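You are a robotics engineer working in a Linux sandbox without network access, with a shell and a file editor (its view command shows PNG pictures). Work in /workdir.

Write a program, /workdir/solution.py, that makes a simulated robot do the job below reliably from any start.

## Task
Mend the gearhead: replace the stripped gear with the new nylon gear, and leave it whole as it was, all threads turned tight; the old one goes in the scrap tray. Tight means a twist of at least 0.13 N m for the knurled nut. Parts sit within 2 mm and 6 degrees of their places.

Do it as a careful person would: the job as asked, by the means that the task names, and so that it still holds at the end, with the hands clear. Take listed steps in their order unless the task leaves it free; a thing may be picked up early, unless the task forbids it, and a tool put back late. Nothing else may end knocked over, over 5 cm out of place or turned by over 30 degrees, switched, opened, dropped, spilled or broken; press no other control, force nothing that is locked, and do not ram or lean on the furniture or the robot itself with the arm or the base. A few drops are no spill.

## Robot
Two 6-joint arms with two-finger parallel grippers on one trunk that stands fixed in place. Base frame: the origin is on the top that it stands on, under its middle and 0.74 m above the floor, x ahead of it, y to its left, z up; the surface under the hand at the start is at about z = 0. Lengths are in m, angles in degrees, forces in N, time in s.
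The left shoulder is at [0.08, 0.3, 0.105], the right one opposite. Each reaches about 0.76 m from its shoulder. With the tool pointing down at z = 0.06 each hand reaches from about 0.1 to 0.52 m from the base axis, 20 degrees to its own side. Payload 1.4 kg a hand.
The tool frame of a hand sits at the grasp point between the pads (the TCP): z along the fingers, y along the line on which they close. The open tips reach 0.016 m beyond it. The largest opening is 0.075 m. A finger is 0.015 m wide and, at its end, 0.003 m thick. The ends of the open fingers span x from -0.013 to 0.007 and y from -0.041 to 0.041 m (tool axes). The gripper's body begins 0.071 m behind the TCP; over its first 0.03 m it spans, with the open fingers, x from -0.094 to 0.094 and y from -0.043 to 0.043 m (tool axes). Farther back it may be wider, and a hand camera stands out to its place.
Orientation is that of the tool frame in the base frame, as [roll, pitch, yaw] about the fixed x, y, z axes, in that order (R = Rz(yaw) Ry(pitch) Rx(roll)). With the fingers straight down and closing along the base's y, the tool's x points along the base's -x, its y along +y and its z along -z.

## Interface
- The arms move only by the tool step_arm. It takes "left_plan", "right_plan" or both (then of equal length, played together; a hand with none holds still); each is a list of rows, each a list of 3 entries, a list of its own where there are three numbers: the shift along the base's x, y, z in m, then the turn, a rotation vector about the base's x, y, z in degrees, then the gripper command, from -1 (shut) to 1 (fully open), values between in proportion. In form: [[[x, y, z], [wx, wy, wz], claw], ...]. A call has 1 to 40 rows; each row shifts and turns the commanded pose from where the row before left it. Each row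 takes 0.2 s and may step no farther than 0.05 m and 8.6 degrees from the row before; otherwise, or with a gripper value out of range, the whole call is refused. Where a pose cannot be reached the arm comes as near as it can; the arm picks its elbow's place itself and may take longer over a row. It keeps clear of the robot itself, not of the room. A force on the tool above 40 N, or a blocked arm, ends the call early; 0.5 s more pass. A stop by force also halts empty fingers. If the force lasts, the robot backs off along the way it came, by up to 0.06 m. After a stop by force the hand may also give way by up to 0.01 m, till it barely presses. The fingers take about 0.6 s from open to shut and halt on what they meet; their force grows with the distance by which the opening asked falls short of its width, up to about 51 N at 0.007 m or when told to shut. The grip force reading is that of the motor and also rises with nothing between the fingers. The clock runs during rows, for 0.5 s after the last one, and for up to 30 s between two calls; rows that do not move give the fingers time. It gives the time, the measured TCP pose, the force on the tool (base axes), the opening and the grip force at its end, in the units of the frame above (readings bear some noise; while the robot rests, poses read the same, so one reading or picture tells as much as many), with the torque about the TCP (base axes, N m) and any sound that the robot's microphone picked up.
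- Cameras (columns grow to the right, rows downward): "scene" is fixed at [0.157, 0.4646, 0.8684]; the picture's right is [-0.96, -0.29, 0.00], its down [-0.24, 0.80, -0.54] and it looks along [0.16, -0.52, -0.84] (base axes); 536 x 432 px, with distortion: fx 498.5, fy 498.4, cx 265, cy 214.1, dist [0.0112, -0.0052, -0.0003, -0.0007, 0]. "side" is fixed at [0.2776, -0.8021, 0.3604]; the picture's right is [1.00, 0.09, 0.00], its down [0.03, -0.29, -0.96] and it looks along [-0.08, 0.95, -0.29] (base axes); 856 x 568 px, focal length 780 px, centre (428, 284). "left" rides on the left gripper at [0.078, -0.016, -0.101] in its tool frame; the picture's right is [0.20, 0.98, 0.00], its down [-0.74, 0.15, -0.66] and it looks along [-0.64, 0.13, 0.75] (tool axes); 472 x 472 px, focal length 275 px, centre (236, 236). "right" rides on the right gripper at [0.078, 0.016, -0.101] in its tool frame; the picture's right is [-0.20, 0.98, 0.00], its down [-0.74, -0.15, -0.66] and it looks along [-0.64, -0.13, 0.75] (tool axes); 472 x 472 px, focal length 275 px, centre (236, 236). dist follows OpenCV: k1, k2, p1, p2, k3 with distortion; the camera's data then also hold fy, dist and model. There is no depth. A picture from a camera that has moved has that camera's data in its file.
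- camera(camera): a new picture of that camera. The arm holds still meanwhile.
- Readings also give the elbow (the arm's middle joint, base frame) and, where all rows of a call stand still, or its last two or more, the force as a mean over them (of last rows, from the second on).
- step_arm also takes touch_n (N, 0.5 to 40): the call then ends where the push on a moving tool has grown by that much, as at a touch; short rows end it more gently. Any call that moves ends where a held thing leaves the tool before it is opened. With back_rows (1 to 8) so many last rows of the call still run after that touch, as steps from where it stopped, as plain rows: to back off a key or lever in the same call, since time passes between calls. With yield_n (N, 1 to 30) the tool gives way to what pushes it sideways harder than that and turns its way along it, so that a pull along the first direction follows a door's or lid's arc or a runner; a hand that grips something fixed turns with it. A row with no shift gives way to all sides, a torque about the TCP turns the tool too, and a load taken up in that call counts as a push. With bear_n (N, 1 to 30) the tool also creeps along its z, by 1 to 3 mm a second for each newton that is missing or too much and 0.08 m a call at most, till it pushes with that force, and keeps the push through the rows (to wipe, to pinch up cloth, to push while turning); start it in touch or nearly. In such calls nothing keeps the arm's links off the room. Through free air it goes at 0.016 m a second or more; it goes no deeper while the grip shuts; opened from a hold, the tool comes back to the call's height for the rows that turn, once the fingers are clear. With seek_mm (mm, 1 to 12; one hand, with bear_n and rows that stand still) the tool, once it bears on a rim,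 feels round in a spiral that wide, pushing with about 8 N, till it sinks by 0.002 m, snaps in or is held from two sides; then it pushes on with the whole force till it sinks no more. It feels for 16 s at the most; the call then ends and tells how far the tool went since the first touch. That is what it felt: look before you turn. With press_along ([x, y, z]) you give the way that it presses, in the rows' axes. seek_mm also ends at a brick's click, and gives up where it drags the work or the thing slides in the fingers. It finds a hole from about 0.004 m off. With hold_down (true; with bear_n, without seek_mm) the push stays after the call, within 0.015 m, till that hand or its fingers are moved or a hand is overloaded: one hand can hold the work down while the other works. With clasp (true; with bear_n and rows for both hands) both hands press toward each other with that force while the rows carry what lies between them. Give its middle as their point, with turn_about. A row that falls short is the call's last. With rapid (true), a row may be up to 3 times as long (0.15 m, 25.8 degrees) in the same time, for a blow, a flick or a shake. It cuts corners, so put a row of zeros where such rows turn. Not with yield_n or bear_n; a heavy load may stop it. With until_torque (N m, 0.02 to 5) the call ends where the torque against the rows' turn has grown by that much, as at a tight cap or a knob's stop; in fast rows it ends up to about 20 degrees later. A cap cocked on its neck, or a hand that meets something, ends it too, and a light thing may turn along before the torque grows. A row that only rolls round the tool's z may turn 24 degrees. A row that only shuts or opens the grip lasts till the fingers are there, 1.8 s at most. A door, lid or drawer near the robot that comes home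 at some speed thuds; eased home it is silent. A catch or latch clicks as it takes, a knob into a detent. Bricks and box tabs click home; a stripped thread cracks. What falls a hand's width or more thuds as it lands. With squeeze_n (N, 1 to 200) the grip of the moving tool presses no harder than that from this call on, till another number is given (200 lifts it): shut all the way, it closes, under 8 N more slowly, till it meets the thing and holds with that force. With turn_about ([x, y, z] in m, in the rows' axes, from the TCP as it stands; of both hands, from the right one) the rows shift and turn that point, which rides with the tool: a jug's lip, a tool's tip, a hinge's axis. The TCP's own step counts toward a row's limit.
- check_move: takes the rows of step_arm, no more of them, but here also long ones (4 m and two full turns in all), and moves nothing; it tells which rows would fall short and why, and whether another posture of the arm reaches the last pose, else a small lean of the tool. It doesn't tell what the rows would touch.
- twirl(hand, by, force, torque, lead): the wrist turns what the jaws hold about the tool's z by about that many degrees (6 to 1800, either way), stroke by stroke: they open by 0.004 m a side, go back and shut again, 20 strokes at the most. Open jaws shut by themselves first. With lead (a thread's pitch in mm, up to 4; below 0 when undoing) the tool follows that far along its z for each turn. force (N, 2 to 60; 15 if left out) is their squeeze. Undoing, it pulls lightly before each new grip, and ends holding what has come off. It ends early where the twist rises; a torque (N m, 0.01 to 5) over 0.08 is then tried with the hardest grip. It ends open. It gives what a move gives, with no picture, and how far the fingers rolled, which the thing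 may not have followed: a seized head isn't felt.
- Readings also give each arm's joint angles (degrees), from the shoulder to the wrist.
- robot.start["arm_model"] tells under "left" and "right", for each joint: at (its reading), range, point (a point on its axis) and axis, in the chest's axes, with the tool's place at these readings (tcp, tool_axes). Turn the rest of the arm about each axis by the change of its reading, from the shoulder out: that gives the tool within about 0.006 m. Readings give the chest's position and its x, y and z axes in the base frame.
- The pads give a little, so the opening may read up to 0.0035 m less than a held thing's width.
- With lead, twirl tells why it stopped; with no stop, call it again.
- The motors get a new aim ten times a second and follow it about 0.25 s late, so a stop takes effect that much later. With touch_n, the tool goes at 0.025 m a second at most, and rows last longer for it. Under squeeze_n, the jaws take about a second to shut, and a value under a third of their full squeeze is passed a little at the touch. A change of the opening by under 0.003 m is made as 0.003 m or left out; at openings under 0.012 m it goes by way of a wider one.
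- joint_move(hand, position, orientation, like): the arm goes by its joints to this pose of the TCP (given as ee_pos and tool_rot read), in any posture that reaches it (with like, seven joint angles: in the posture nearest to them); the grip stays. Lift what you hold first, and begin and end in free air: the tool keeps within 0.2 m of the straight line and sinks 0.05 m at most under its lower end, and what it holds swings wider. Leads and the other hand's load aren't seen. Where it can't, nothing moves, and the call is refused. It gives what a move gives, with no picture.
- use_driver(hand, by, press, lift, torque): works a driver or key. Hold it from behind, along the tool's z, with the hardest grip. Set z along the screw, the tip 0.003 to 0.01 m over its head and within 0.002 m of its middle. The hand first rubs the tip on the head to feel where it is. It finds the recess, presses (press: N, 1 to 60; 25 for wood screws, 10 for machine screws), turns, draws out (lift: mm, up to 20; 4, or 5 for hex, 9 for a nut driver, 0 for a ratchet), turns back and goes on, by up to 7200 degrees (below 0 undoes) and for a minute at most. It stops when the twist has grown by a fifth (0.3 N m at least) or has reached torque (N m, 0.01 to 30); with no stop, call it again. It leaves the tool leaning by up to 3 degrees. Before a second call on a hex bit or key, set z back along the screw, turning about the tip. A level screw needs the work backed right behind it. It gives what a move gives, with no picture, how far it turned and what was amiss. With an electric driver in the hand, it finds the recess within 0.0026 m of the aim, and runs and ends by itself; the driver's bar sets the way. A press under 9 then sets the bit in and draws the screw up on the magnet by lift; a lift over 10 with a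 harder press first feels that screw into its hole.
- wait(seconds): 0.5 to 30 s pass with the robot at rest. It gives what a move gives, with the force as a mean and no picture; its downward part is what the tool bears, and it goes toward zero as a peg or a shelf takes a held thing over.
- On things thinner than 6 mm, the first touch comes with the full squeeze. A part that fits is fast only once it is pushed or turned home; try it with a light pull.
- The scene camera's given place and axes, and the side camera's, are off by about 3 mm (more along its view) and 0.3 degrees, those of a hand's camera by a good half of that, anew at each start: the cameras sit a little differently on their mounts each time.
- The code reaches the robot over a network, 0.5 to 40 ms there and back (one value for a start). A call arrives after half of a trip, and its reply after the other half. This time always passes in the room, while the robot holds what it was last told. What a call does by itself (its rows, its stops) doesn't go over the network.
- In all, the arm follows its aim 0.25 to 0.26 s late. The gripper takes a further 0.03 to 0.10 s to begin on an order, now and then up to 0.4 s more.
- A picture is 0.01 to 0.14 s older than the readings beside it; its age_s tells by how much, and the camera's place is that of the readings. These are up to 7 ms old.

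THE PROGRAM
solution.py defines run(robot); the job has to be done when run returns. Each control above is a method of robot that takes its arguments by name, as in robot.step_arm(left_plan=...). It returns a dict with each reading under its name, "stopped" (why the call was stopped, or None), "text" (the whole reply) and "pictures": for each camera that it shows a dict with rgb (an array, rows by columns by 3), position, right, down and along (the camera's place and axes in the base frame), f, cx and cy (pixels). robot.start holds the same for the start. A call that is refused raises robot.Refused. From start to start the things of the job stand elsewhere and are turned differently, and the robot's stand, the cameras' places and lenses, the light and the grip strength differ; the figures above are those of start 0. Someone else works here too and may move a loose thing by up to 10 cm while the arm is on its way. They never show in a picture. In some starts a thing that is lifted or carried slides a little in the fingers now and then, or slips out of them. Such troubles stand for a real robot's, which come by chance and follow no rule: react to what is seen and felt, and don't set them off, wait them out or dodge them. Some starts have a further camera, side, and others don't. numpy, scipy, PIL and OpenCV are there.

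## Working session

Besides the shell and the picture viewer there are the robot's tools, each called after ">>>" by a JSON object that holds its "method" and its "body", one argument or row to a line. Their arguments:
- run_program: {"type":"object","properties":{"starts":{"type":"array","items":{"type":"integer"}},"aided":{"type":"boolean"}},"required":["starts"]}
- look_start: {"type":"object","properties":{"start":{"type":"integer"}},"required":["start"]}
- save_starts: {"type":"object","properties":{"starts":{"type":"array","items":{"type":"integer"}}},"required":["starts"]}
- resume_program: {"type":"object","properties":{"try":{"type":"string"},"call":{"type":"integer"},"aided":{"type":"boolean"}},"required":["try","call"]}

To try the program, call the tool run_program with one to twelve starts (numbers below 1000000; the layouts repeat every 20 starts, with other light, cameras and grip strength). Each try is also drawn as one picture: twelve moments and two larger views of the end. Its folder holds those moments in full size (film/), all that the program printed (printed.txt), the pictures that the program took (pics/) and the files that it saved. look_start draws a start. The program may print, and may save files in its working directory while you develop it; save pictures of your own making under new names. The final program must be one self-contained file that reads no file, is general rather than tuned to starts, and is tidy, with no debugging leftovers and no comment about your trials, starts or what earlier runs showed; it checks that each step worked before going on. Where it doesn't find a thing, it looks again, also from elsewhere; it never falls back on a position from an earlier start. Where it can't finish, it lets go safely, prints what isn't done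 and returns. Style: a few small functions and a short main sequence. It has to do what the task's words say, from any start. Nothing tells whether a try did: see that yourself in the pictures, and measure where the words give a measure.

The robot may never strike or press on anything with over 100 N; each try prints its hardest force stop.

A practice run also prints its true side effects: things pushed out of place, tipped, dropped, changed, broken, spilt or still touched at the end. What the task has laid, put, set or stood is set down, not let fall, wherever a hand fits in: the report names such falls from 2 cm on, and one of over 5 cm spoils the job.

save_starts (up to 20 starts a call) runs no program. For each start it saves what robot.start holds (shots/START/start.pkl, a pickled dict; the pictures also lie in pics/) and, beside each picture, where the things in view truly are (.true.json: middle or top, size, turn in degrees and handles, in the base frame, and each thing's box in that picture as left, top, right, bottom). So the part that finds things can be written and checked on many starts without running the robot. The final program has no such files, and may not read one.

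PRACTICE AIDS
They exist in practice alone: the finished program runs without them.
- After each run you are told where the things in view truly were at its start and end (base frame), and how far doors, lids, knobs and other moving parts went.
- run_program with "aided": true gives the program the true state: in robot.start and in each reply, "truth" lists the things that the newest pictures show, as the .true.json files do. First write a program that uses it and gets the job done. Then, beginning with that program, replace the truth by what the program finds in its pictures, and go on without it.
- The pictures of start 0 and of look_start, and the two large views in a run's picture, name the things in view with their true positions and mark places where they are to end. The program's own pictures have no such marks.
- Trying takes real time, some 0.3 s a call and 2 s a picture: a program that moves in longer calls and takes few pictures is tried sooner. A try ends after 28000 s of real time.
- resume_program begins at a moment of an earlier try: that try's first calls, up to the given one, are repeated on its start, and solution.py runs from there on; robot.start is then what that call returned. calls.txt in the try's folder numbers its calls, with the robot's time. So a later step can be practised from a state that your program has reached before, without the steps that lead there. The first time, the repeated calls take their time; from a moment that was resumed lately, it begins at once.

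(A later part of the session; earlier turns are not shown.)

View /workdir/pics/sd0.png

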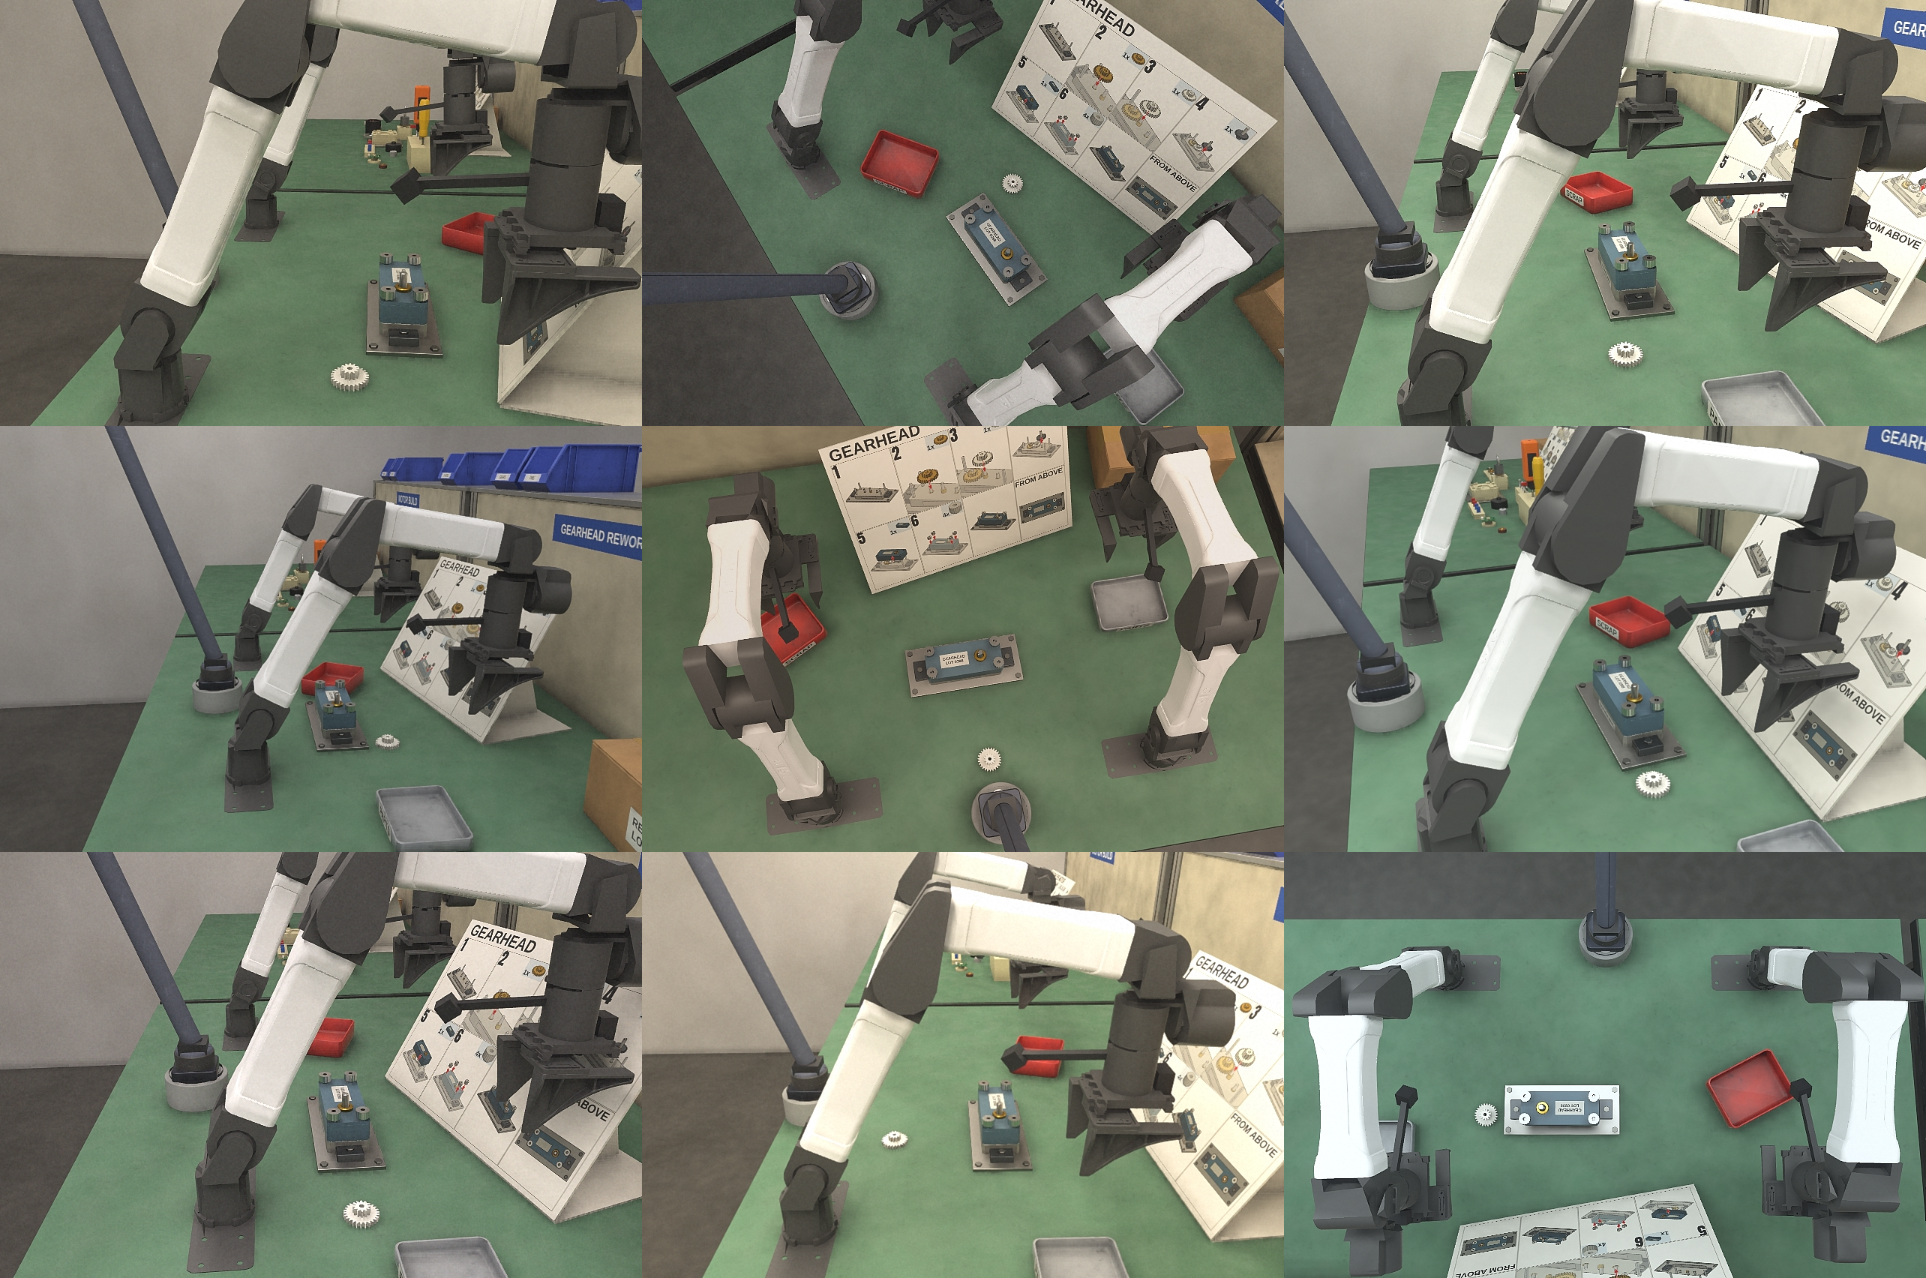

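View /workdir/pics/leaf.png

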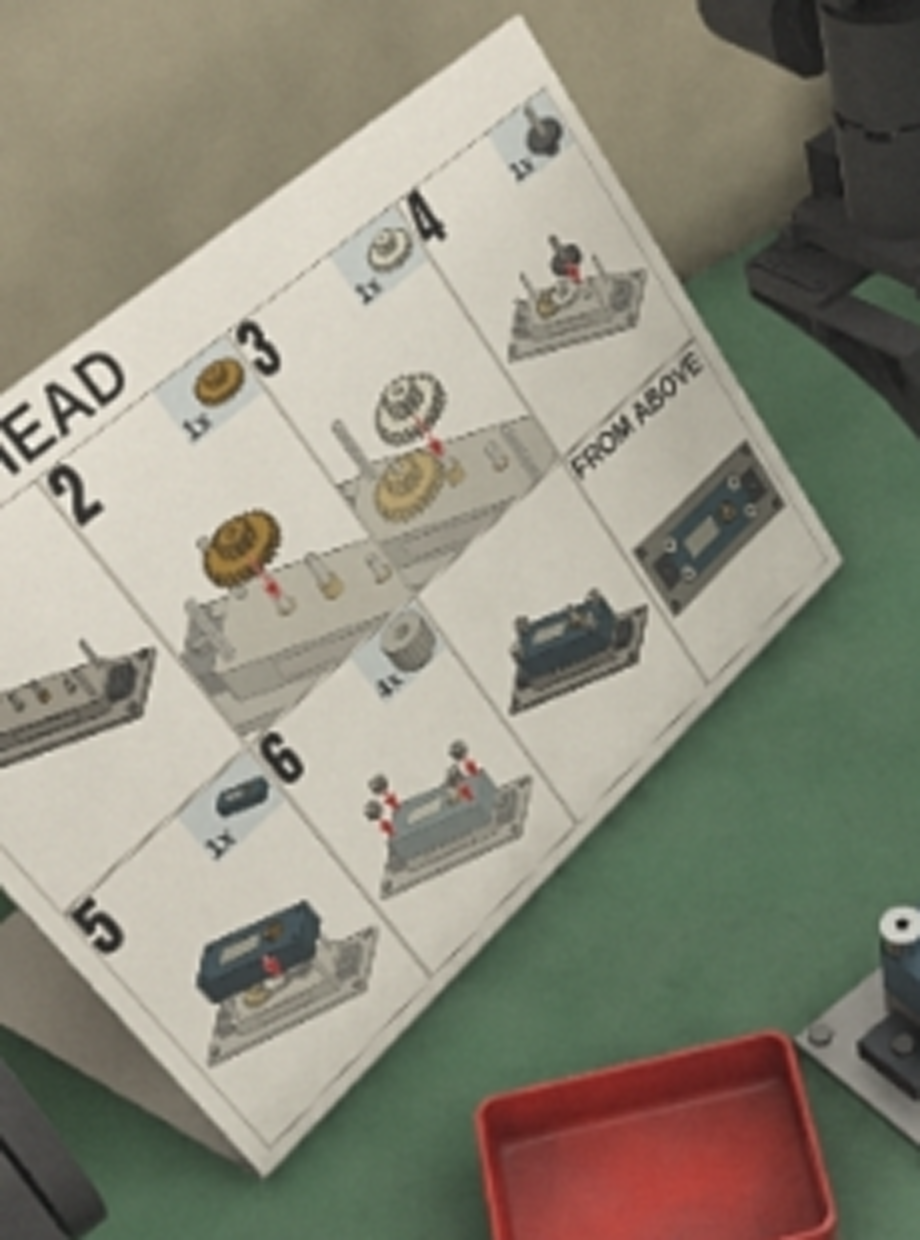

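```bash
cd /workdir; cat > solution.py <<'E'
import numpy as np, time, pickle, os
from scipy.spatial.transform import Rotation as Rot

def run(robot):
    print(os.getcwd(), [a for a in dir(robot) if not a.startswith('_')])
    st = robot.start
    print(st.keys())
    T = {t['name']: t for t in st['truth']} if isinstance(st['truth'], list) else st['truth']
    print(T.keys())
    t0 = time.time()
    rows = [[[-0.08/8, 0.2/8, 0.03/8], [0, 0, 0], 1]] * 8
    r = robot.step_arm(right_plan=[[[-0.02, 0, 0.02], [0, 0, 0], 1]] * 2 + rows)
    print(time.time() - t0, r.keys(), r['pictures'].keys())
    print(r['text'])
    t0 = time.time()
    r = robot.camera(camera='right')
    print(time.time() - t0, r.keys(), r['pictures'].keys())
    print(r['text'])
    print(r['truth'])
    r = robot.step_arm(right_plan=[[[0.02, 0, -0.02], [0, 0, 0], 1]] * 2)
    print(r['text'])
    r = robot.camera(camera='right')
    r = robot.check_move(right_plan=[[[0.0, 0.4, 0], [0, 0, 0], 1]])
    print(r)
    r = robot.step_arm(right_plan=[[[0.0, 0, 0], [0, 0, 0], -1]] * 4)
    print(r['text'])
    r = robot.camera(camera='right')
    r = robot.camera(camera='side')
    r = robot.wait(seconds=1)
    print(r['text'])
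E
```

```text
(no output)
```

>>> {"method": "run_program", "body": {
  "starts": [0],
  "aided": true
}}

```text
start 0: the program ran to its end; ended at 6 s after 9 calls; force stops 0; side effects: none; picture: runs/002_start0/film.png
truly, at the start (base frame, m): gearhead cover middle [0.32, -0.08, 0.041], turned -90.0 degrees; new nylon gear middle [0.258, -0.239, 0.008], turned -179.0 degrees; output gear middle [0.32, -0.11, 0.051], turned -90.0 degrees; knurled nut middle [0.3, -0.021, 0.06], turned -90.0 degrees; knurled nut middle [0.34, -0.021, 0.06], turned -90.0 degrees; knurled nut middle [0.3, -0.139, 0.06], turned -90.0 degrees; knurled nut middle [0.339, -0.139, 0.06], turned -90.0 degrees; scrap top [0.481, 0.233, 0.004], turned -128.0 degrees; scrap tray middle [0.481, 0.233, 0.018], turned -128.0 degrees; parts tray middle [0.39, -0.41, 0.01], turned -90.0 degrees; gearhead leaflet middle [0.548, -0.09, 0.133], turned -102.0 degrees; taped stock carton middle [0.695, -0.53, 0.055], turned -94.0 degrees
truly, at the end (base frame, m): gearhead cover middle [0.32, -0.08, 0.041], turned -90.0 degrees; new nylon gear middle [0.258, -0.239, 0.008], turned -179.0 degrees; output gear middle [0.32, -0.11, 0.051], turned -90.0 degrees; knurled nut middle [0.3, -0.021, 0.06], turned -90.0 degrees; knurled nut middle [0.34, -0.021, 0.06], turned -90.0 degrees; knurled nut middle [0.3, -0.139, 0.06], turned -90.0 degrees; knurled nut middle [0.339, -0.139, 0.06], turned -90.0 degrees; scrap top [0.481, 0.233, 0.004], turned -128.0 degrees; scrap tray middle [0.481, 0.233, 0.018], turned -128.0 degrees; parts tray middle [0.39, -0.41, 0.01], turned -90.0 degrees; gearhead leaflet middle [0.548, -0.09, 0.133], turned -102.0 degrees; taped stock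 carton middle [0.695, -0.53, 0.055], turned -94.0 degrees
139, 0.06], 'size': [0.019, 0.019, 0.013], 'yaw': -90.0, 'tilt': 0, 'foot_top_z': [0.053, 0.066]}, {'name': 'knurled nut', 'centre': [0.339, -0.139, 0.06], 'size': [0.019, 0.019, 0.013], 'yaw': -90.0, 'tilt': 0, 'foot_top_z': [0.053, 0.066]}, {'name': 'scrap', 'top': [0.481, 0.233, 0.004], 'size': [0.124, 0.094], 'yaw': -128.0}, {'name': 'scrap tray', 'centre': [0.481, 0.233, 0.018], 'size': [0.13, 0.1, 0.035], 'yaw': -128.0, 'tilt': 0, 'foot_top_z': [0.0, 0.035]}, {'name': 'parts tray', 'centre': [0.39, -0.41, 0.01], 'size': [0.13, 0.1, 0.02], 'yaw': -90.0, 'tilt': 0, 'foot_top_z': [0.0, 0.02]}, {'name': 'gearhead leaflet', 'centre': [0.548, -0.09, 0.133], 'size': [0.42, 0.193, 0.265], 'yaw': -102.0, 'tilt': 0, 'foot_top_z': [0.0, 0.265]}, {'name': 'taped stock carton', 'centre': [0.695, -0.53, 0.055], 'size': [0.24, 0.16, 0.11], 'yaw': -94.0, 'tilt': 0, 'foot_top_z': [0.0, 0.11]}], 'pictures': {}}
clock: 4.0
left_ee_pos: [0.3974, 0.2962, 0.121]
left_tool_rot: [-179.7, -1.1, -179.9]
left_wrist_force: [-0.3, 0.1, 0.2]
left_mean force: [0.09, 0.09, -0.16]
left_moment: [0.02, 0.0, -0.01]
left_opening: 0.0749
left_finger_force: 0.1
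left_joint angles: [0.4, 25.7, 0.0, 74.1, 81.3, 89.7, 0.5]
left_elbow: [0.1941, 0.2991, 0.343]
right_ee_pos: [0.3856, -0.2813, 0.1214]
right_tool_rot: [179.5, -2.3, -179.9]
right_wrist_force: [0.4, 0.4, 0.4]
right_mean force: [0.03, -0.13, 0.02]
right_moment: [-0.04, 0.0, 0.0]
right_opening: 0.0
right_finger_force: 39.0
right_joint angles: [2.6, 24.1, 0.0, 76.5, 81.7, 89.4, 2.5]
right_elbow: [0.188, -0.294, 0.346]
right joints allow a turn about the tool's z of: [120.0, -120.0]
chest position: [-0.0001, -0.0001, 0.1051]
chest axes: [[1.0, 0.0, 0.0], [0.0, 1.0, 0.0], [0.0, 0.0, 1.0]]
clock: 5.6
left_ee_pos: [0.3974, 0.2962, 0.121]
left_tool_rot: [-179.7, -1.1, -179.9]
left_wrist_force: [-0.2, 0.9, 0.2]
left_mean force: [0.02, -0.27, -0.05]
left_moment: [0.01, 0.0, 0.02]
left_opening: 0.0749
left_finger_force: 0.0
left_joint angles: [0.4, 25.7, 0.0, 74.1, 81.3, 89.7, 0.5]
left_elbow: [0.1941, 0.2991, 0.343]
right_ee_pos: [0.3856, -0.2813, 0.1214]
right_tool_rot: [179.5, -2.3, -179.9]
right_wrist_force: [-0.3, -0.6, 0.2]
right_mean force: [-0.43, 0.07, 0.18]
right_moment: [-0.01, 0.04, 0.01]
right_opening: 0.0
right_finger_force: 39.4
right_joint angles: [2.6, 24.1, 0.0, 76.5, 81.7, 89.4, 2.5]
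right_elbow: [0.188, -0.294, 0.346]
chest position: [-0.0001, -0.0001, 0.1051]
chest axes: [[1.0, 0.0, 0.0], [0.0, 1.0, 0.0], [0.0, 0.0, 1.0]]
```

```bash
cd /workdir; ls -R runs | head -60; cut -c1-600 runs/002_start0/printed.txt | head -120; cat runs/002_start0/calls.txt
```

```text
runs:
002_start0

runs/002_start0:
calls.txt
film
film.png
pics
printed.txt
solution.py

runs/002_start0/film:
00_0s.png
01_0s.png
02_0s.png
03_6s.png
04_6s.png
05_6s.png
06_6s.png
07_6s.png
08_6s.png
09_6s.png
10_6s.png
11_6s.png

runs/002_start0/pics:
000_left.json
000_left.png
000_right.json
000_right.png
000_scene.json
000_scene.png
000_side.json
000_side.png
002_right.json
002_right.png
004_right.json
004_right.png
007_right.json
007_right.png
008_side.json
008_side.png
/workdir/runs/002_start0 ['Refused', 'start']
dict_keys(['stopped', 'text', 'clock', 'left_ee_pos', 'left_tool_rot', 'left_wrist_force', 'left_moment', 'left_opening', 'left_finger_force', 'left_joint angles', 'left_elbow', 'right_ee_pos', 'right_tool_rot', 'right_wrist_force', 'right_moment', 'right_opening', 'right_finger_force', 'right_joint angles', 'right_elbow', 'chest position', 'chest axes', 'truth', 'pictures', 'arm_model'])
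dict_keys(['gearhead cover', 'new nylon gear', 'output gear', 'knurled nut', 'scrap', 'scrap tray', 'parts tray', 'gearhead leaflet', 'taped stock carton'])
3.5621790885925293 dict_keys(['stopped', 'text', 'clock', 'left_ee_pos', 'left_tool_rot', 'left_wrist_force', 'left_moment', 'left_opening', 'left_finger_force', 'left_joint angles', 'left_elbow', 'right_ee_pos', 'right_tool_rot', 'right_wrist_force', 'right_moment', 'right_opening', 'right_finger_force', 'right_joint angles', 'right_elbow', 'right hand out of reach, approached as far as the arm can', "right joints allow a turn about the tool's z of", 'chest position', 'chest axes', 'truth', 'pictures']) dict_keys([])
clock: 1.2
left_ee_pos: [0.3974, 0.2961, 0.1209]
left_tool_rot: [-179.7, -1.1, -180.0]
left_wrist_force: [0.2, -0.2, 0.3]
left_moment: [-0.02, 0.02, -0.01]
left_opening: 0.0749
left_finger_force: 0.0
left_joint angles: [0.5, 25.7, 0.0, 74.1, 81.3, 89.7, 0.5]
left_elbow: [0.1941, 0.2991, 0.343]
right_ee_pos: [0.3509, -0.2807, 0.1599]
right_tool_rot: [179.6, -2.1, -179.8]
right_wrist_force: [1.6, 0.2, 1.1]
right_moment: [-0.02, -0.03, 0.04]
right_opening: 0.0749
right_finger_force: 0.1
right_joint angles: [3.1, 16.5, 0.0, 78.0, 87.5, 89.5, 2.8]
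right_elbow: [0.155, -0.295, 0.358]
right hand out of reach, approached as far as the arm can: row 3 (row 3: joint 4 at its end (1 is at the shoulder); short by 0.01 m and 0.0 degrees)
right joints allow a turn about the tool's z of: [120.0, -120.0]
chest position: [-0.0001, -0.0001, 0.1051]
chest axes: [[1.0, 0.0, 0.0], [0.0, 1.0, 0.0], [0.0, 0.0, 1.0]]
1.5475883483886719 dict_keys(['stopped', 'text', 'taken', 'truth', 'pictures']) dict_keys(['right'])
taken
[{'name': 'gearhead cover', 'centre': [0.32, -0.08, 0.041], 'size': [0.136, 0.058, 0.034], 'yaw': -90.0, 'tilt': 0, 'foot_top_z': [0.024, 0.058]}, {'name': 'new nylon gear', 'centre': [0.258, -0.239, 0.008], 'size': [0.042, 0.042, 0.015], 'yaw': -179.0, 'tilt': 0, 'foot_top_z': [0.0, 0.015]}, {'name': 'output gear', 'centre': [0.32, -0.11, 0.051], 'size': [0.044, 0.044, 0.052], 'yaw': -90.0, 'tilt': 0, 'foot_top_z': [0.025, 0.077]}, {'name': 'knurled nut', 'centre': [0.3, -0.021, 0.06], 'size': [0.019, 0.019, 0.013], 'yaw': -90.0, 'tilt': 0, 'foot_top_z': [0.053, 0.066]}, {'name': 'knurled nut
clock: 2.2
left_ee_pos: [0.3974, 0.2962, 0.1209]
left_tool_rot: [-179.7, -1.1, -179.9]
left_wrist_force: [-0.5, -0.5, -0.1]
left_moment: [-0.01, -0.03, 0.01]
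left_opening: 0.0749
left_finger_force: 0.1
left_joint angles: [0.4, 25.7, 0.0, 74.1, 81.3, 89.7, 0.5]
left_elbow: [0.1941, 0.2991, 0.343]
right_ee_pos: [0.3852, -0.2808, 0.1214]
right_tool_rot: [179.6, -2.5, -179.9]
right_wrist_force: [-2.2, 0.8, -0.9]
right_moment: [-0.01, 0.04, 0.0]
right_opening: 0.0749
right_finger_force: 0.0
right_joint angles: [2.7, 24.2, 0.0, 76.5, 81.8, 89.5, 2.6]
right_elbow: [0.188, -0.294, 0.346]
right joints allow a turn about the tool's z of: [120.0, -120.0]
chest position: [-0.0001, -0.0001, 0.1051]
chest axes: [[1.0, 0.0, 0.0], [0.0, 1.0, 0.0], [0.0, 0.0, 1.0]]
{'stopped': None, 'text': 'right hand would fall short: row 1 (row 1: joint 4 at its end (1 is at the shoulder); short by 0.211 m and 0.0 degrees; no clear posture reaches the last pose from here; it does with the tool turned by [30.0, 0.0, -1.0] degrees about the base axes)', 'right hand would fall short': 'row 1 (row 1: joint 4 at its end (1 is at the shoulder); short by 0.211 m and 0.0 degrees; no clear posture reaches the last pose from here; it does with the tool turned by [30.0, 0.0, -1.0] degrees about the base axes)', 'truth': [{'name': 'gearhead cover', 'centre': [0.32, -0.08, 0.041],
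clock: 4.0
left_ee_pos: [0.3974, 0.2962, 0.121]
left_tool_rot: [-179.7, -1.1, -179.9]
left_wrist_force: [-0.3, 0.1, 0.2]
left_mean force: [0.09, 0.09, -0.16]
left_moment: [0.02, 0.0, -0.01]
left_opening: 0.0749
left_finger_force: 0.1
left_joint angles: [0.4, 25.7, 0.0, 74.1, 81.3, 89.7, 0.5]
left_elbow: [0.1941, 0.2991, 0.343]
right_ee_pos: [0.3856, -0.2813, 0.1214]
right_tool_rot: [179.5, -2.3, -179.9]
right_wrist_force: [0.4, 0.4, 0.4]
right_mean force: [0.03, -0.13, 0.02]
right_moment: [-0.04, 0.0, 0.0]
right_opening: 0.0
right_finger_force: 39.0
right_joint angles: [2.6, 24.1, 0.0, 76.5, 81.7, 89.4, 2.5]
right_elbow: [0.188, -0.294, 0.346]
right joints allow a turn about the tool's z of: [120.0, -120.0]
chest position: [-0.0001, -0.0001, 0.1051]
chest axes: [[1.0, 0.0, 0.0], [0.0, 1.0, 0.0], [0.0, 0.0, 1.0]]
clock: 5.6
left_ee_pos: [0.3974, 0.2962, 0.121]
left_tool_rot: [-179.7, -1.1, -179.9]
left_wrist_force: [-0.2, 0.9, 0.2]
left_mean force: [0.02, -0.27, -0.05]
left_moment: [0.01, 0.0, 0.02]
left_opening: 0.0749
left_finger_force: 0.0
left_joint angles: [0.4, 25.7, 0.0, 74.1, 81.3, 89.7, 0.5]
left_elbow: [0.1941, 0.2991, 0.343]
right_ee_pos: [0.3856, -0.2813, 0.1214]
right_tool_rot: [179.5, -2.3, -179.9]
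right_wrist_force: [-0.3, -0.6, 0.2]
right_mean force: [-0.43, 0.07, 0.18]
right_moment: [-0.01, 0.04, 0.01]
right_opening: 0.0
right_finger_force: 39.4
right_joint angles: [2.6, 24.1, 0.0, 76.5, 81.7, 89.4, 2.5]
right_elbow: [0.188, -0.294, 0.346]
chest position: [-0.0001, -0.0001, 0.1051]
chest axes: [[1.0, 0.0, 0.0], [0.0, 1.0, 0.0], [0.0, 0.0, 1.0]]
1 1.2 s step_arm
2 1.2 s camera
3 2.2 s step_arm
4 2.2 s camera
5 2.2 s check_move
6 4.0 s step_arm
7 4.0 s camera
8 4.0 s camera
9 5.6 s wait
```

View /workdir/runs/002_start0/film.png

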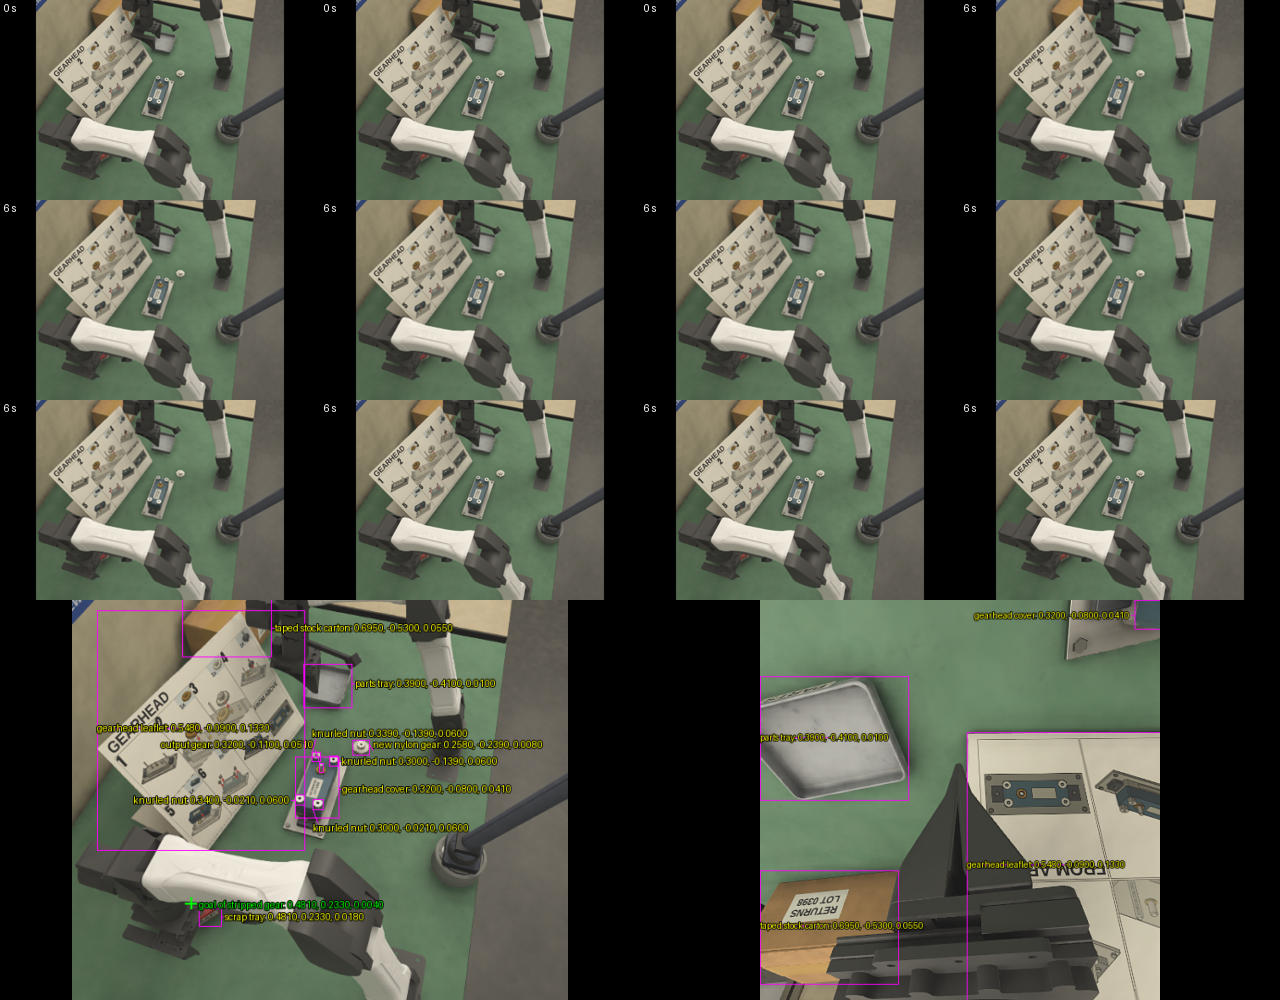

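```bash
mkdir -p /workdir/dev; cd /workdir/dev; cat > kin.py <<'E'
import numpy as np, pickle
from scipy.spatial.transform import Rotation as Rot
def rv(v): return Rot.from_rotvec(v).as_matrix()
class Kin:
    def __init__(s,start,hand):
        m=start['arm_model'][hand]; idx=[0,1,3,4,5,6]
        s.q0=np.radians(np.array(m['at'])[idx]); s.rng=np.radians(np.array(m['range'])[idx])
        c=np.array(start['chest position'])
        s.pt=np.array(m['point'])[idx]+c; s.ax=np.array(m['axis'])[idx]; s.ax/=np.linalg.norm(s.ax,axis=1)[:,None]
        s.p0=np.array(m['tcp'])+c; s.R0=Rot.from_matrix(np.array(m['tool_axes']).T).as_matrix()
    def fk(s,q,jac=False):
        R=np.eye(3); t=np.zeros(3); A=[];P=[]
        for i in range(6):
            A.append(R@s.ax[i]); P.append(R@s.pt[i]+t)
            Ri=rv(s.ax[i]*(q[i]-s.q0[i])); t=t+R@(s.pt[i]-Ri@s.pt[i]); R=R@Ri
        p=R@s.p0+t; R=R@s.R0
        if jac:
            A=np.array(A);P=np.array(P)
            return p,R,np.vstack([np.cross(A,p-P).T,A.T]),P
        return p,R
    def ik(s,p,R,q=None):
        q=s.q0.copy() if q is None else q.copy()
        for i in range(60):
            pp,RR,J,_=s.fk(q,True)
            e=np.r_[p-pp,Rot.from_matrix(R@RR.T).as_rotvec()]
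            if np.abs(e).max()<1e-5: return q,True
            W=np.diag([1,1,1,.2,.2,.2]); J=W@J; e=W@e
            d=np.linalg.solve(J.T@J+1e-5*np.eye(6),J.T@e); q=q+d*min(1,.4/np.abs(d).max())
        return q,False
def down(yaw): return rv([0,0,np.radians(yaw)])@np.diag([-1.,1,-1])
if __name__=='__main__':
    st=pickle.load(open('../shots/0/start.pkl','rb'))
    k=Kin(st,'right')
    print(k.R0, Rot.from_euler('xyz',st['right_tool_rot'],degrees=True).as_matrix())
    print(k.fk(np.radians([3.1, 16.5, 78.0, 87.5, 89.5, 2.8]))[0], [0.3509, -0.2807, 0.1599])
    for r in np.arange(.1,.62,.03):
        out=[]
        for z in [0,.03,.06,.09,.12,.14,.16,.18,.2]:
            q,ok=k.ik(np.array([.06+r,-.3,z]),down(0))
            out.append('%4d/%3d/%3d'%tuple(np.degrees(q[1:4])) if ok else '     --     ')
        print('%.2f'%r,*out)
E
python3 kin.py
```

```text
[[-9.99117463e-01  6.65756061e-04 -4.19982372e-02]
 [ 3.33780185e-04  9.99968652e-01  7.91103632e-03]
 [ 4.20021875e-02  7.89003635e-03 -9.99086364e-01]] [[-9.99122830e-01  3.65429379e-04 -4.18740592e-02]
 [-1.22352215e-16  9.99961923e-01  8.72653550e-03]
 [ 4.18756537e-02  8.71888084e-03 -9.99084787e-01]]
[ 0.35088035 -0.28072948  0.16028336] [0.3509, -0.2807, 0.1599]
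0.10  -23/152/ 51  -26/146/ 59  -28/140/ 67  -29/134/ 74  -28/127/ 81  -28/122/ 85  -27/117/ 90  -26/111/ 94  -24/106/ 98
0.13  -14/147/ 47  -18/141/ 56  -20/136/ 64  -21/129/ 71  -21/123/ 78  -21/118/ 82  -20/113/ 87  -19/108/ 91  -18/102/ 95
0.16   -7/141/ 46  -10/136/ 54  -13/131/ 62  -14/125/ 69  -14/118/ 76  -14/114/ 80  -14/109/ 85  -13/103/ 89  -12/ 98/ 94
0.19    0/135/ 45   -3/130/ 53   -6/125/ 60   -7/119/ 67   -8/113/ 74   -8/108/ 79   -7/103/ 83   -7/ 98/ 88   -5/ 93/ 92
0.22    5/128/ 45    2/124/ 53    0/119/ 60   -1/113/ 67   -1/107/ 74   -1/102/ 78   -1/ 97/ 83    0/ 92/ 87    0/ 86/ 92
0.25   11/121/ 46    8/117/ 53    6/112/ 60    5/106/ 67    4/100/ 74    4/ 96/ 78    5/ 91/ 83    5/ 85/ 88    7/ 79/ 93
0.28   17/113/ 48   15/109/ 55   13/104/ 62   11/ 99/ 68   11/ 93/ 75   11/ 88/ 79   11/ 83/ 84   12/ 77/ 89   14/ 71/ 94
0.31   23/105/ 51   21/101/ 57   19/ 96/ 63   18/ 91/ 70   18/ 84/ 77   18/ 79/ 81   19/ 74/ 86   20/ 68/ 91   21/ 60/ 97
0.34   29/ 96/ 54   27/ 92/ 60   25/ 87/ 66   25/ 81/ 73   25/ 74/ 79   25/ 69/ 84   26/ 63/ 89   28/ 56/ 95   31/ 46/101
0.37   35/ 86/ 58   34/ 82/ 63   32/ 76/ 70   32/ 70/ 76   33/ 62/ 83   34/ 56/ 89   36/ 48/ 95   39/ 38/102      --     
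0.40   42/ 74/ 62   41/ 70/ 68   40/ 64/ 75   41/ 56/ 82   42/ 46/ 90   45/ 37/ 97      --           --           --     
0.43   50/ 60/ 68   49/ 54/ 75   50/ 47/ 82   52/ 35/ 91      --           --           --           --           --     
0.46   61/ 40/ 78   63/ 29/ 87      --           --           --           --           --           --           --     
0.49      --           --           --           --           --           --           --           --           --     
0.52      --           --           --           --           --           --           --           --           --     
0.55      --           --           --           --           --           --           --           --           --     
0.58      --           --           --           --           --           --           --           --           --     
0.61      --           --           --           --           --           --           --           --           --     
```

```bash
cd /workdir/dev; cat > lib0.py <<'E'
import numpy as np, time, pickle, os, sys
sys.path.insert(0,'/workdir/dev')
from kin import *
np.set_printoptions(precision=4,suppress=True,linewidth=160)
def eul(e): return Rot.from_euler('xyz',e,degrees=True).as_matrix()
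def logv(R): return Rot.from_matrix(R).as_rotvec()
class Arm:
    def __init__(s,robot,hand,log):
        s.r=robot;s.h=hand;s.log=log;s.last=robot.start
        s.cp,s.cR=s.pose(); s.g=1
    def pose(s): return np.array(s.last[s.h+'_ee_pos']),eul(s.last[s.h+'_tool_rot'])
    def q(s): return np.array(s.last[s.h+'_joint angles'])[[0,1,3,4,5,6]]
    def rows(s,rows,tag='',**kw):
        t=time.time()
        r=s.r.step_arm(**{s.h+'_plan':rows},**kw); s.last=r
        for d,w,g in rows: s.cp=s.cp+d; s.cR=rv(np.radians(w))@s.cR
        s.show(tag,time.time()-t)
        return r
    def show(s,tag,dt=0):
        p,R=s.pose(); r=s.last
        extra=[f'{k}: {v}' for k,v in r.items() if k not in ('text','truth','pictures','stopped','clock','arm_model') and not k.startswith(('left_','right_','chest')) and 'joints allow' not in k]
        print(f"{tag} t={r['clock']} rt={dt:.1f} p={p*1000} err={(p-s.cp)*1000} rot={np.degrees(logv(R@s.cR.T)).round(2)} q={s.q()} F={r[s.h+'_wrist_force']} M={r[s.h+'_moment']} o={r[s.h+'_opening']} gf={r[s.h+'_finger_force']} {r['stopped']} {extra}")
    def go(s,p,R=None,g=None,step=.025,ang=7,still=0,tag='go',**kw):
        R=s.cR if R is None else R
        if g is not None: s.g=g
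        d=np.array(p)-s.cp; w=np.degrees(logv(R@s.cR.T))
        n=int(max(1,np.ceil(np.linalg.norm(d)/step),np.ceil(np.linalg.norm(w)/ang)))
        return s.rows([[(d/n).tolist(),(w/n).tolist(),s.g]]*n+[[[0,0,0],[0,0,0],s.g]]*still,tag,**kw)
    def snap(s,tag='',cam=None):
        r=s.r.camera(camera=cam or s.h)
        d={k:v for k,v in s.last.items() if k not in('pictures','truth')}
        s.log.append(dict(tag=tag,hand=s.h,cam=cam or s.h,read=d,pic=r['pictures'][cam or s.h],truth=r.get('truth')))
        pickle.dump(s.log[-1],open('snap%03d.pkl'%len(s.log),'wb'))
        return r
E
cat > ../solution.py <<'E'
import sys; sys.path.insert(0,'/workdir/dev')
from lib0 import *
def run(robot):
    log=[]
    a=Arm(robot,'right',log)
    a.go([.3,-.3,.13],down(0))
    a.go(a.cp,still=3,tag='still')
    for ax in range(3):
        for sg in (1,-1):
            for i in range(6):
                d=np.zeros(3); d[ax]=sg*.001
                a.go(a.cp+d,tag=f'ax{ax}{sg}')
    a.go([.3,-.17,.13],down(20)); a.snap()
    a.go([.3,-.1,.13],down(30)); a.snap()
    a.go([.32,-.08,.13],down(0)); a.snap()
    a.go([.32,-.08,.10],down(0)); a.snap()
    a.go([.32,-.08,.10],down(45)); a.snap()
    a.go([.32,-.08,.10],down(90)); a.snap()
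    a.go([.32,-.12,.10],down(90)); a.snap()
    a.go([.30,-.06,.10],down(130)); a.snap()
    a.go([.30,-.12,.10],down(30)); a.snap()
    a.go([.30,-.12,.10],down(-40)); a.snap()
    a.go([.30,-.12,.10],down(-40),g=-1,still=4); a.snap()
    a.go([.30,-.12,.10],down(-40),g=-.5,still=4); a.snap()
    a.go([.30,-.12,.10],down(-40),g=0,still=4); a.snap()
    a.snap(cam='side')
E
```

```text
(no output)
```

>>> {"method": "run_program", "body": {
  "starts": [7],
  "aided": true
}}

```text
start 7: the program ran to its end; ended at 52 s after 65 calls; force stops 0; side effects: none; picture: runs/003_start7/film.png
truly, at the start (base frame, m): gearhead cover middle [0.32, -0.08, 0.041], turned -90.0 degrees; new nylon gear middle [0.152, -0.1, 0.008], turned 56.0 degrees; output gear middle [0.32, -0.11, 0.051], turned -90.0 degrees; knurled nut middle [0.3, -0.021, 0.06], turned -90.0 degrees; knurled nut middle [0.34, -0.021, 0.06], turned -90.0 degrees; knurled nut middle [0.3, -0.139, 0.06], turned -90.0 degrees; knurled nut middle [0.339, -0.139, 0.06], turned -90.0 degrees; scrap top [0.428, 0.192, 0.004], turned -107.0 degrees; scrap tray middle [0.428, 0.192, 0.018], turned -107.0 degrees; parts tray middle [0.39, -0.41, 0.01], turned -90.0 degrees; gearhead leaflet middle [0.647, -0.122, 0.133], turned -86.0 degrees; taped stock carton middle [0.695, -0.53, 0.055], turned -94.0 degrees
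truly, at the end (base frame, m): gearhead cover middle [0.32, -0.08, 0.041], turned -90.0 degrees; new nylon gear middle [0.152, -0.1, 0.008], turned 56.0 degrees; output gear middle [0.32, -0.11, 0.051], turned -90.0 degrees; knurled nut middle [0.3, -0.021, 0.06], turned -90.0 degrees; knurled nut middle [0.34, -0.021, 0.06], turned -90.0 degrees; knurled nut middle [0.3, -0.139, 0.06], turned -90.0 degrees; knurled nut middle [0.339, -0.139, 0.06], turned -90.0 degrees; scrap top [0.428, 0.192, 0.004], turned -107.0 degrees; scrap tray middle [0.428, 0.192, 0.018], turned -107.0 degrees; parts tray middle [0.39, -0.41, 0.01], turned -90.0 degrees; gearhead leaflet middle [0.647, -0.122, 0.133], turned -86.0 degrees
89.9   0.1] F=[1.9, 0.4, 0.6] M=[0.02, 0.03, -0.03] o=0.0751 gf=0.0 None []
go t=30.5 rt=5.3 p=[ 297.3 -169.5  131.1] err=[-2.7  0.5  1.1] rot=[ 0.44 -0.05 -0.2 ] q=[27.4  9.  93.5 77.3 89.7  7.6] F=[-2.3, -1.9, -2.0] M=[0.0, -0.09, 0.0] o=0.0751 gf=0.1 None []
go t=31.7 rt=3.2 p=[298.6 -98.1 132. ] err=[-1.4  1.9  2. ] rot=[ 0.37 -0.25  0.  ] q=[39.  18.2 81.8 79.6 89.9  9. ] F=[-2.7, -3.2, -2.1] M=[-0.03, -0.06, 0.03] o=0.0751 gf=0.0 None []
go t=33.2 rt=4.1 p=[319.7 -79.6 131.2] err=[-0.3  0.4  1.2] rot=[ 0.1 -0.1  0.3] q=[36.  23.2 75.1 81.6 90.  35.7] F=[-0.9, -1.5, -0.4] M=[0.03, -0.04, 0.03] o=0.0751 gf=0.1 None []
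go t=34.1 rt=2.7 p=[318.2 -79.3  99.1] err=[-1.8  0.7 -0.9] rot=[-0.2  0.3  0.2] q=[36.2 23.1 82.6 74.6 89.9 36. ] F=[1.5, 1.0, 0.4] M=[-0.04, 0.05, 0.03] o=0.0751 gf=0.0 None []
go t=36.1 rt=5.4 p=[320.4 -79.2 100.6] err=[0.4 0.8 0.6] rot=[ 0.14 -0.14 -0.2 ] q=[40.8 25.1 79.3 75.4 90.  -4. ] F=[3.1, 1.8, 2.1] M=[0.0, 0.06, -0.06] o=0.0751 gf=0.1 None []
go t=38.0 rt=5.8 p=[320.3 -80.8  98.5] err=[ 0.3 -0.8 -1.5] rot=[-0.3  0.5 -0.6] q=[ 45.2  22.4  83.7  74.4  89.8 -44.2] F=[0.3, -0.5, -1.1] M=[0.0, 0.0, -0.02] o=0.0751 gf=0.0 None []
go t=39.0 rt=3.2 p=[ 319.5 -119.6   98. ] err=[-0.5  0.4 -2. ] rot=[-0.2  0.3 -0.2] q=[ 40.8  16.2  92.3  72.   90.  -49. ] F=[1.4, 2.3, 0.1] M=[-0.01, 0.0, -0.01] o=0.0751 gf=0.2 None []
go t=40.7 rt=4.8 p=[300.4 -61.6 101.1] err=[ 0.4 -1.6  1.1] rot=[ 0.08  0.06 -0.5 ] q=[ 52.   16.2  91.5  72.3  89.9 -77.5] F=[-1.5, -1.7, -1.5] M=[0.03, -0.05, -0.09] o=0.0751 gf=0.0 None []
go t=44.2 rt=9.8 p=[ 298.4 -118.7   99.6] err=[-1.6  1.3 -0.4] rot=[-0.42  0.33  0.5 ] q=[36.5 16.3 91.8 72.4 90.2  6. ] F=[3.1, 0.6, -0.5] M=[0.05, -0.04, -0.01] o=0.0751 gf=0.0 None []
go t=46.8 rt=7.8 p=[ 298.8 -120.2   98.5] err=[-1.2 -0.2 -1.5] rot=[-0.32  0.4   0.  ] q=[ 29.1   9.4 100.5  70.6  90.1  69.1] F=[1.7, 1.1, 1.0] M=[0.06, -0.02, 0.05] o=0.0751 gf=0.1 None []
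go t=48.7 rt=4.2 p=[ 299.  -120.2   98.4] err=[-1.  -0.2 -1.6] rot=[-0.24  0.33  0.2 ] q=[ 29.1   9.4 100.5  70.6  90.   68.9] F=[0.3, 1.9, 0.0] M=[0.03, 0.03, -0.01] o=0.0 gf=37.4 None []
go t=50.5 rt=4.8 p=[ 299.1 -120.4   98.4] err=[-0.9 -0.4 -1.6] rot=[-0.24  0.33  0.1 ] q=[ 29.    9.4 100.5  70.6  90.   68.9] F=[0.5, 0.0, 0.2] M=[0.0, 0.03, -0.01] o=0.0189 gf=0.2 None []
go t=52.2 rt=5.0 p=[ 299.1 -120.4   98.4] err=[-0.9 -0.4 -1.6] rot=[-0.24  0.33  0.1 ] q=[ 29.    9.4 100.5  70.6  90.   68.9] F=[0.4, -0.3, 0.3] M=[0.0, -0.01, -0.03] o=0.037 gf=0.1 None []
```

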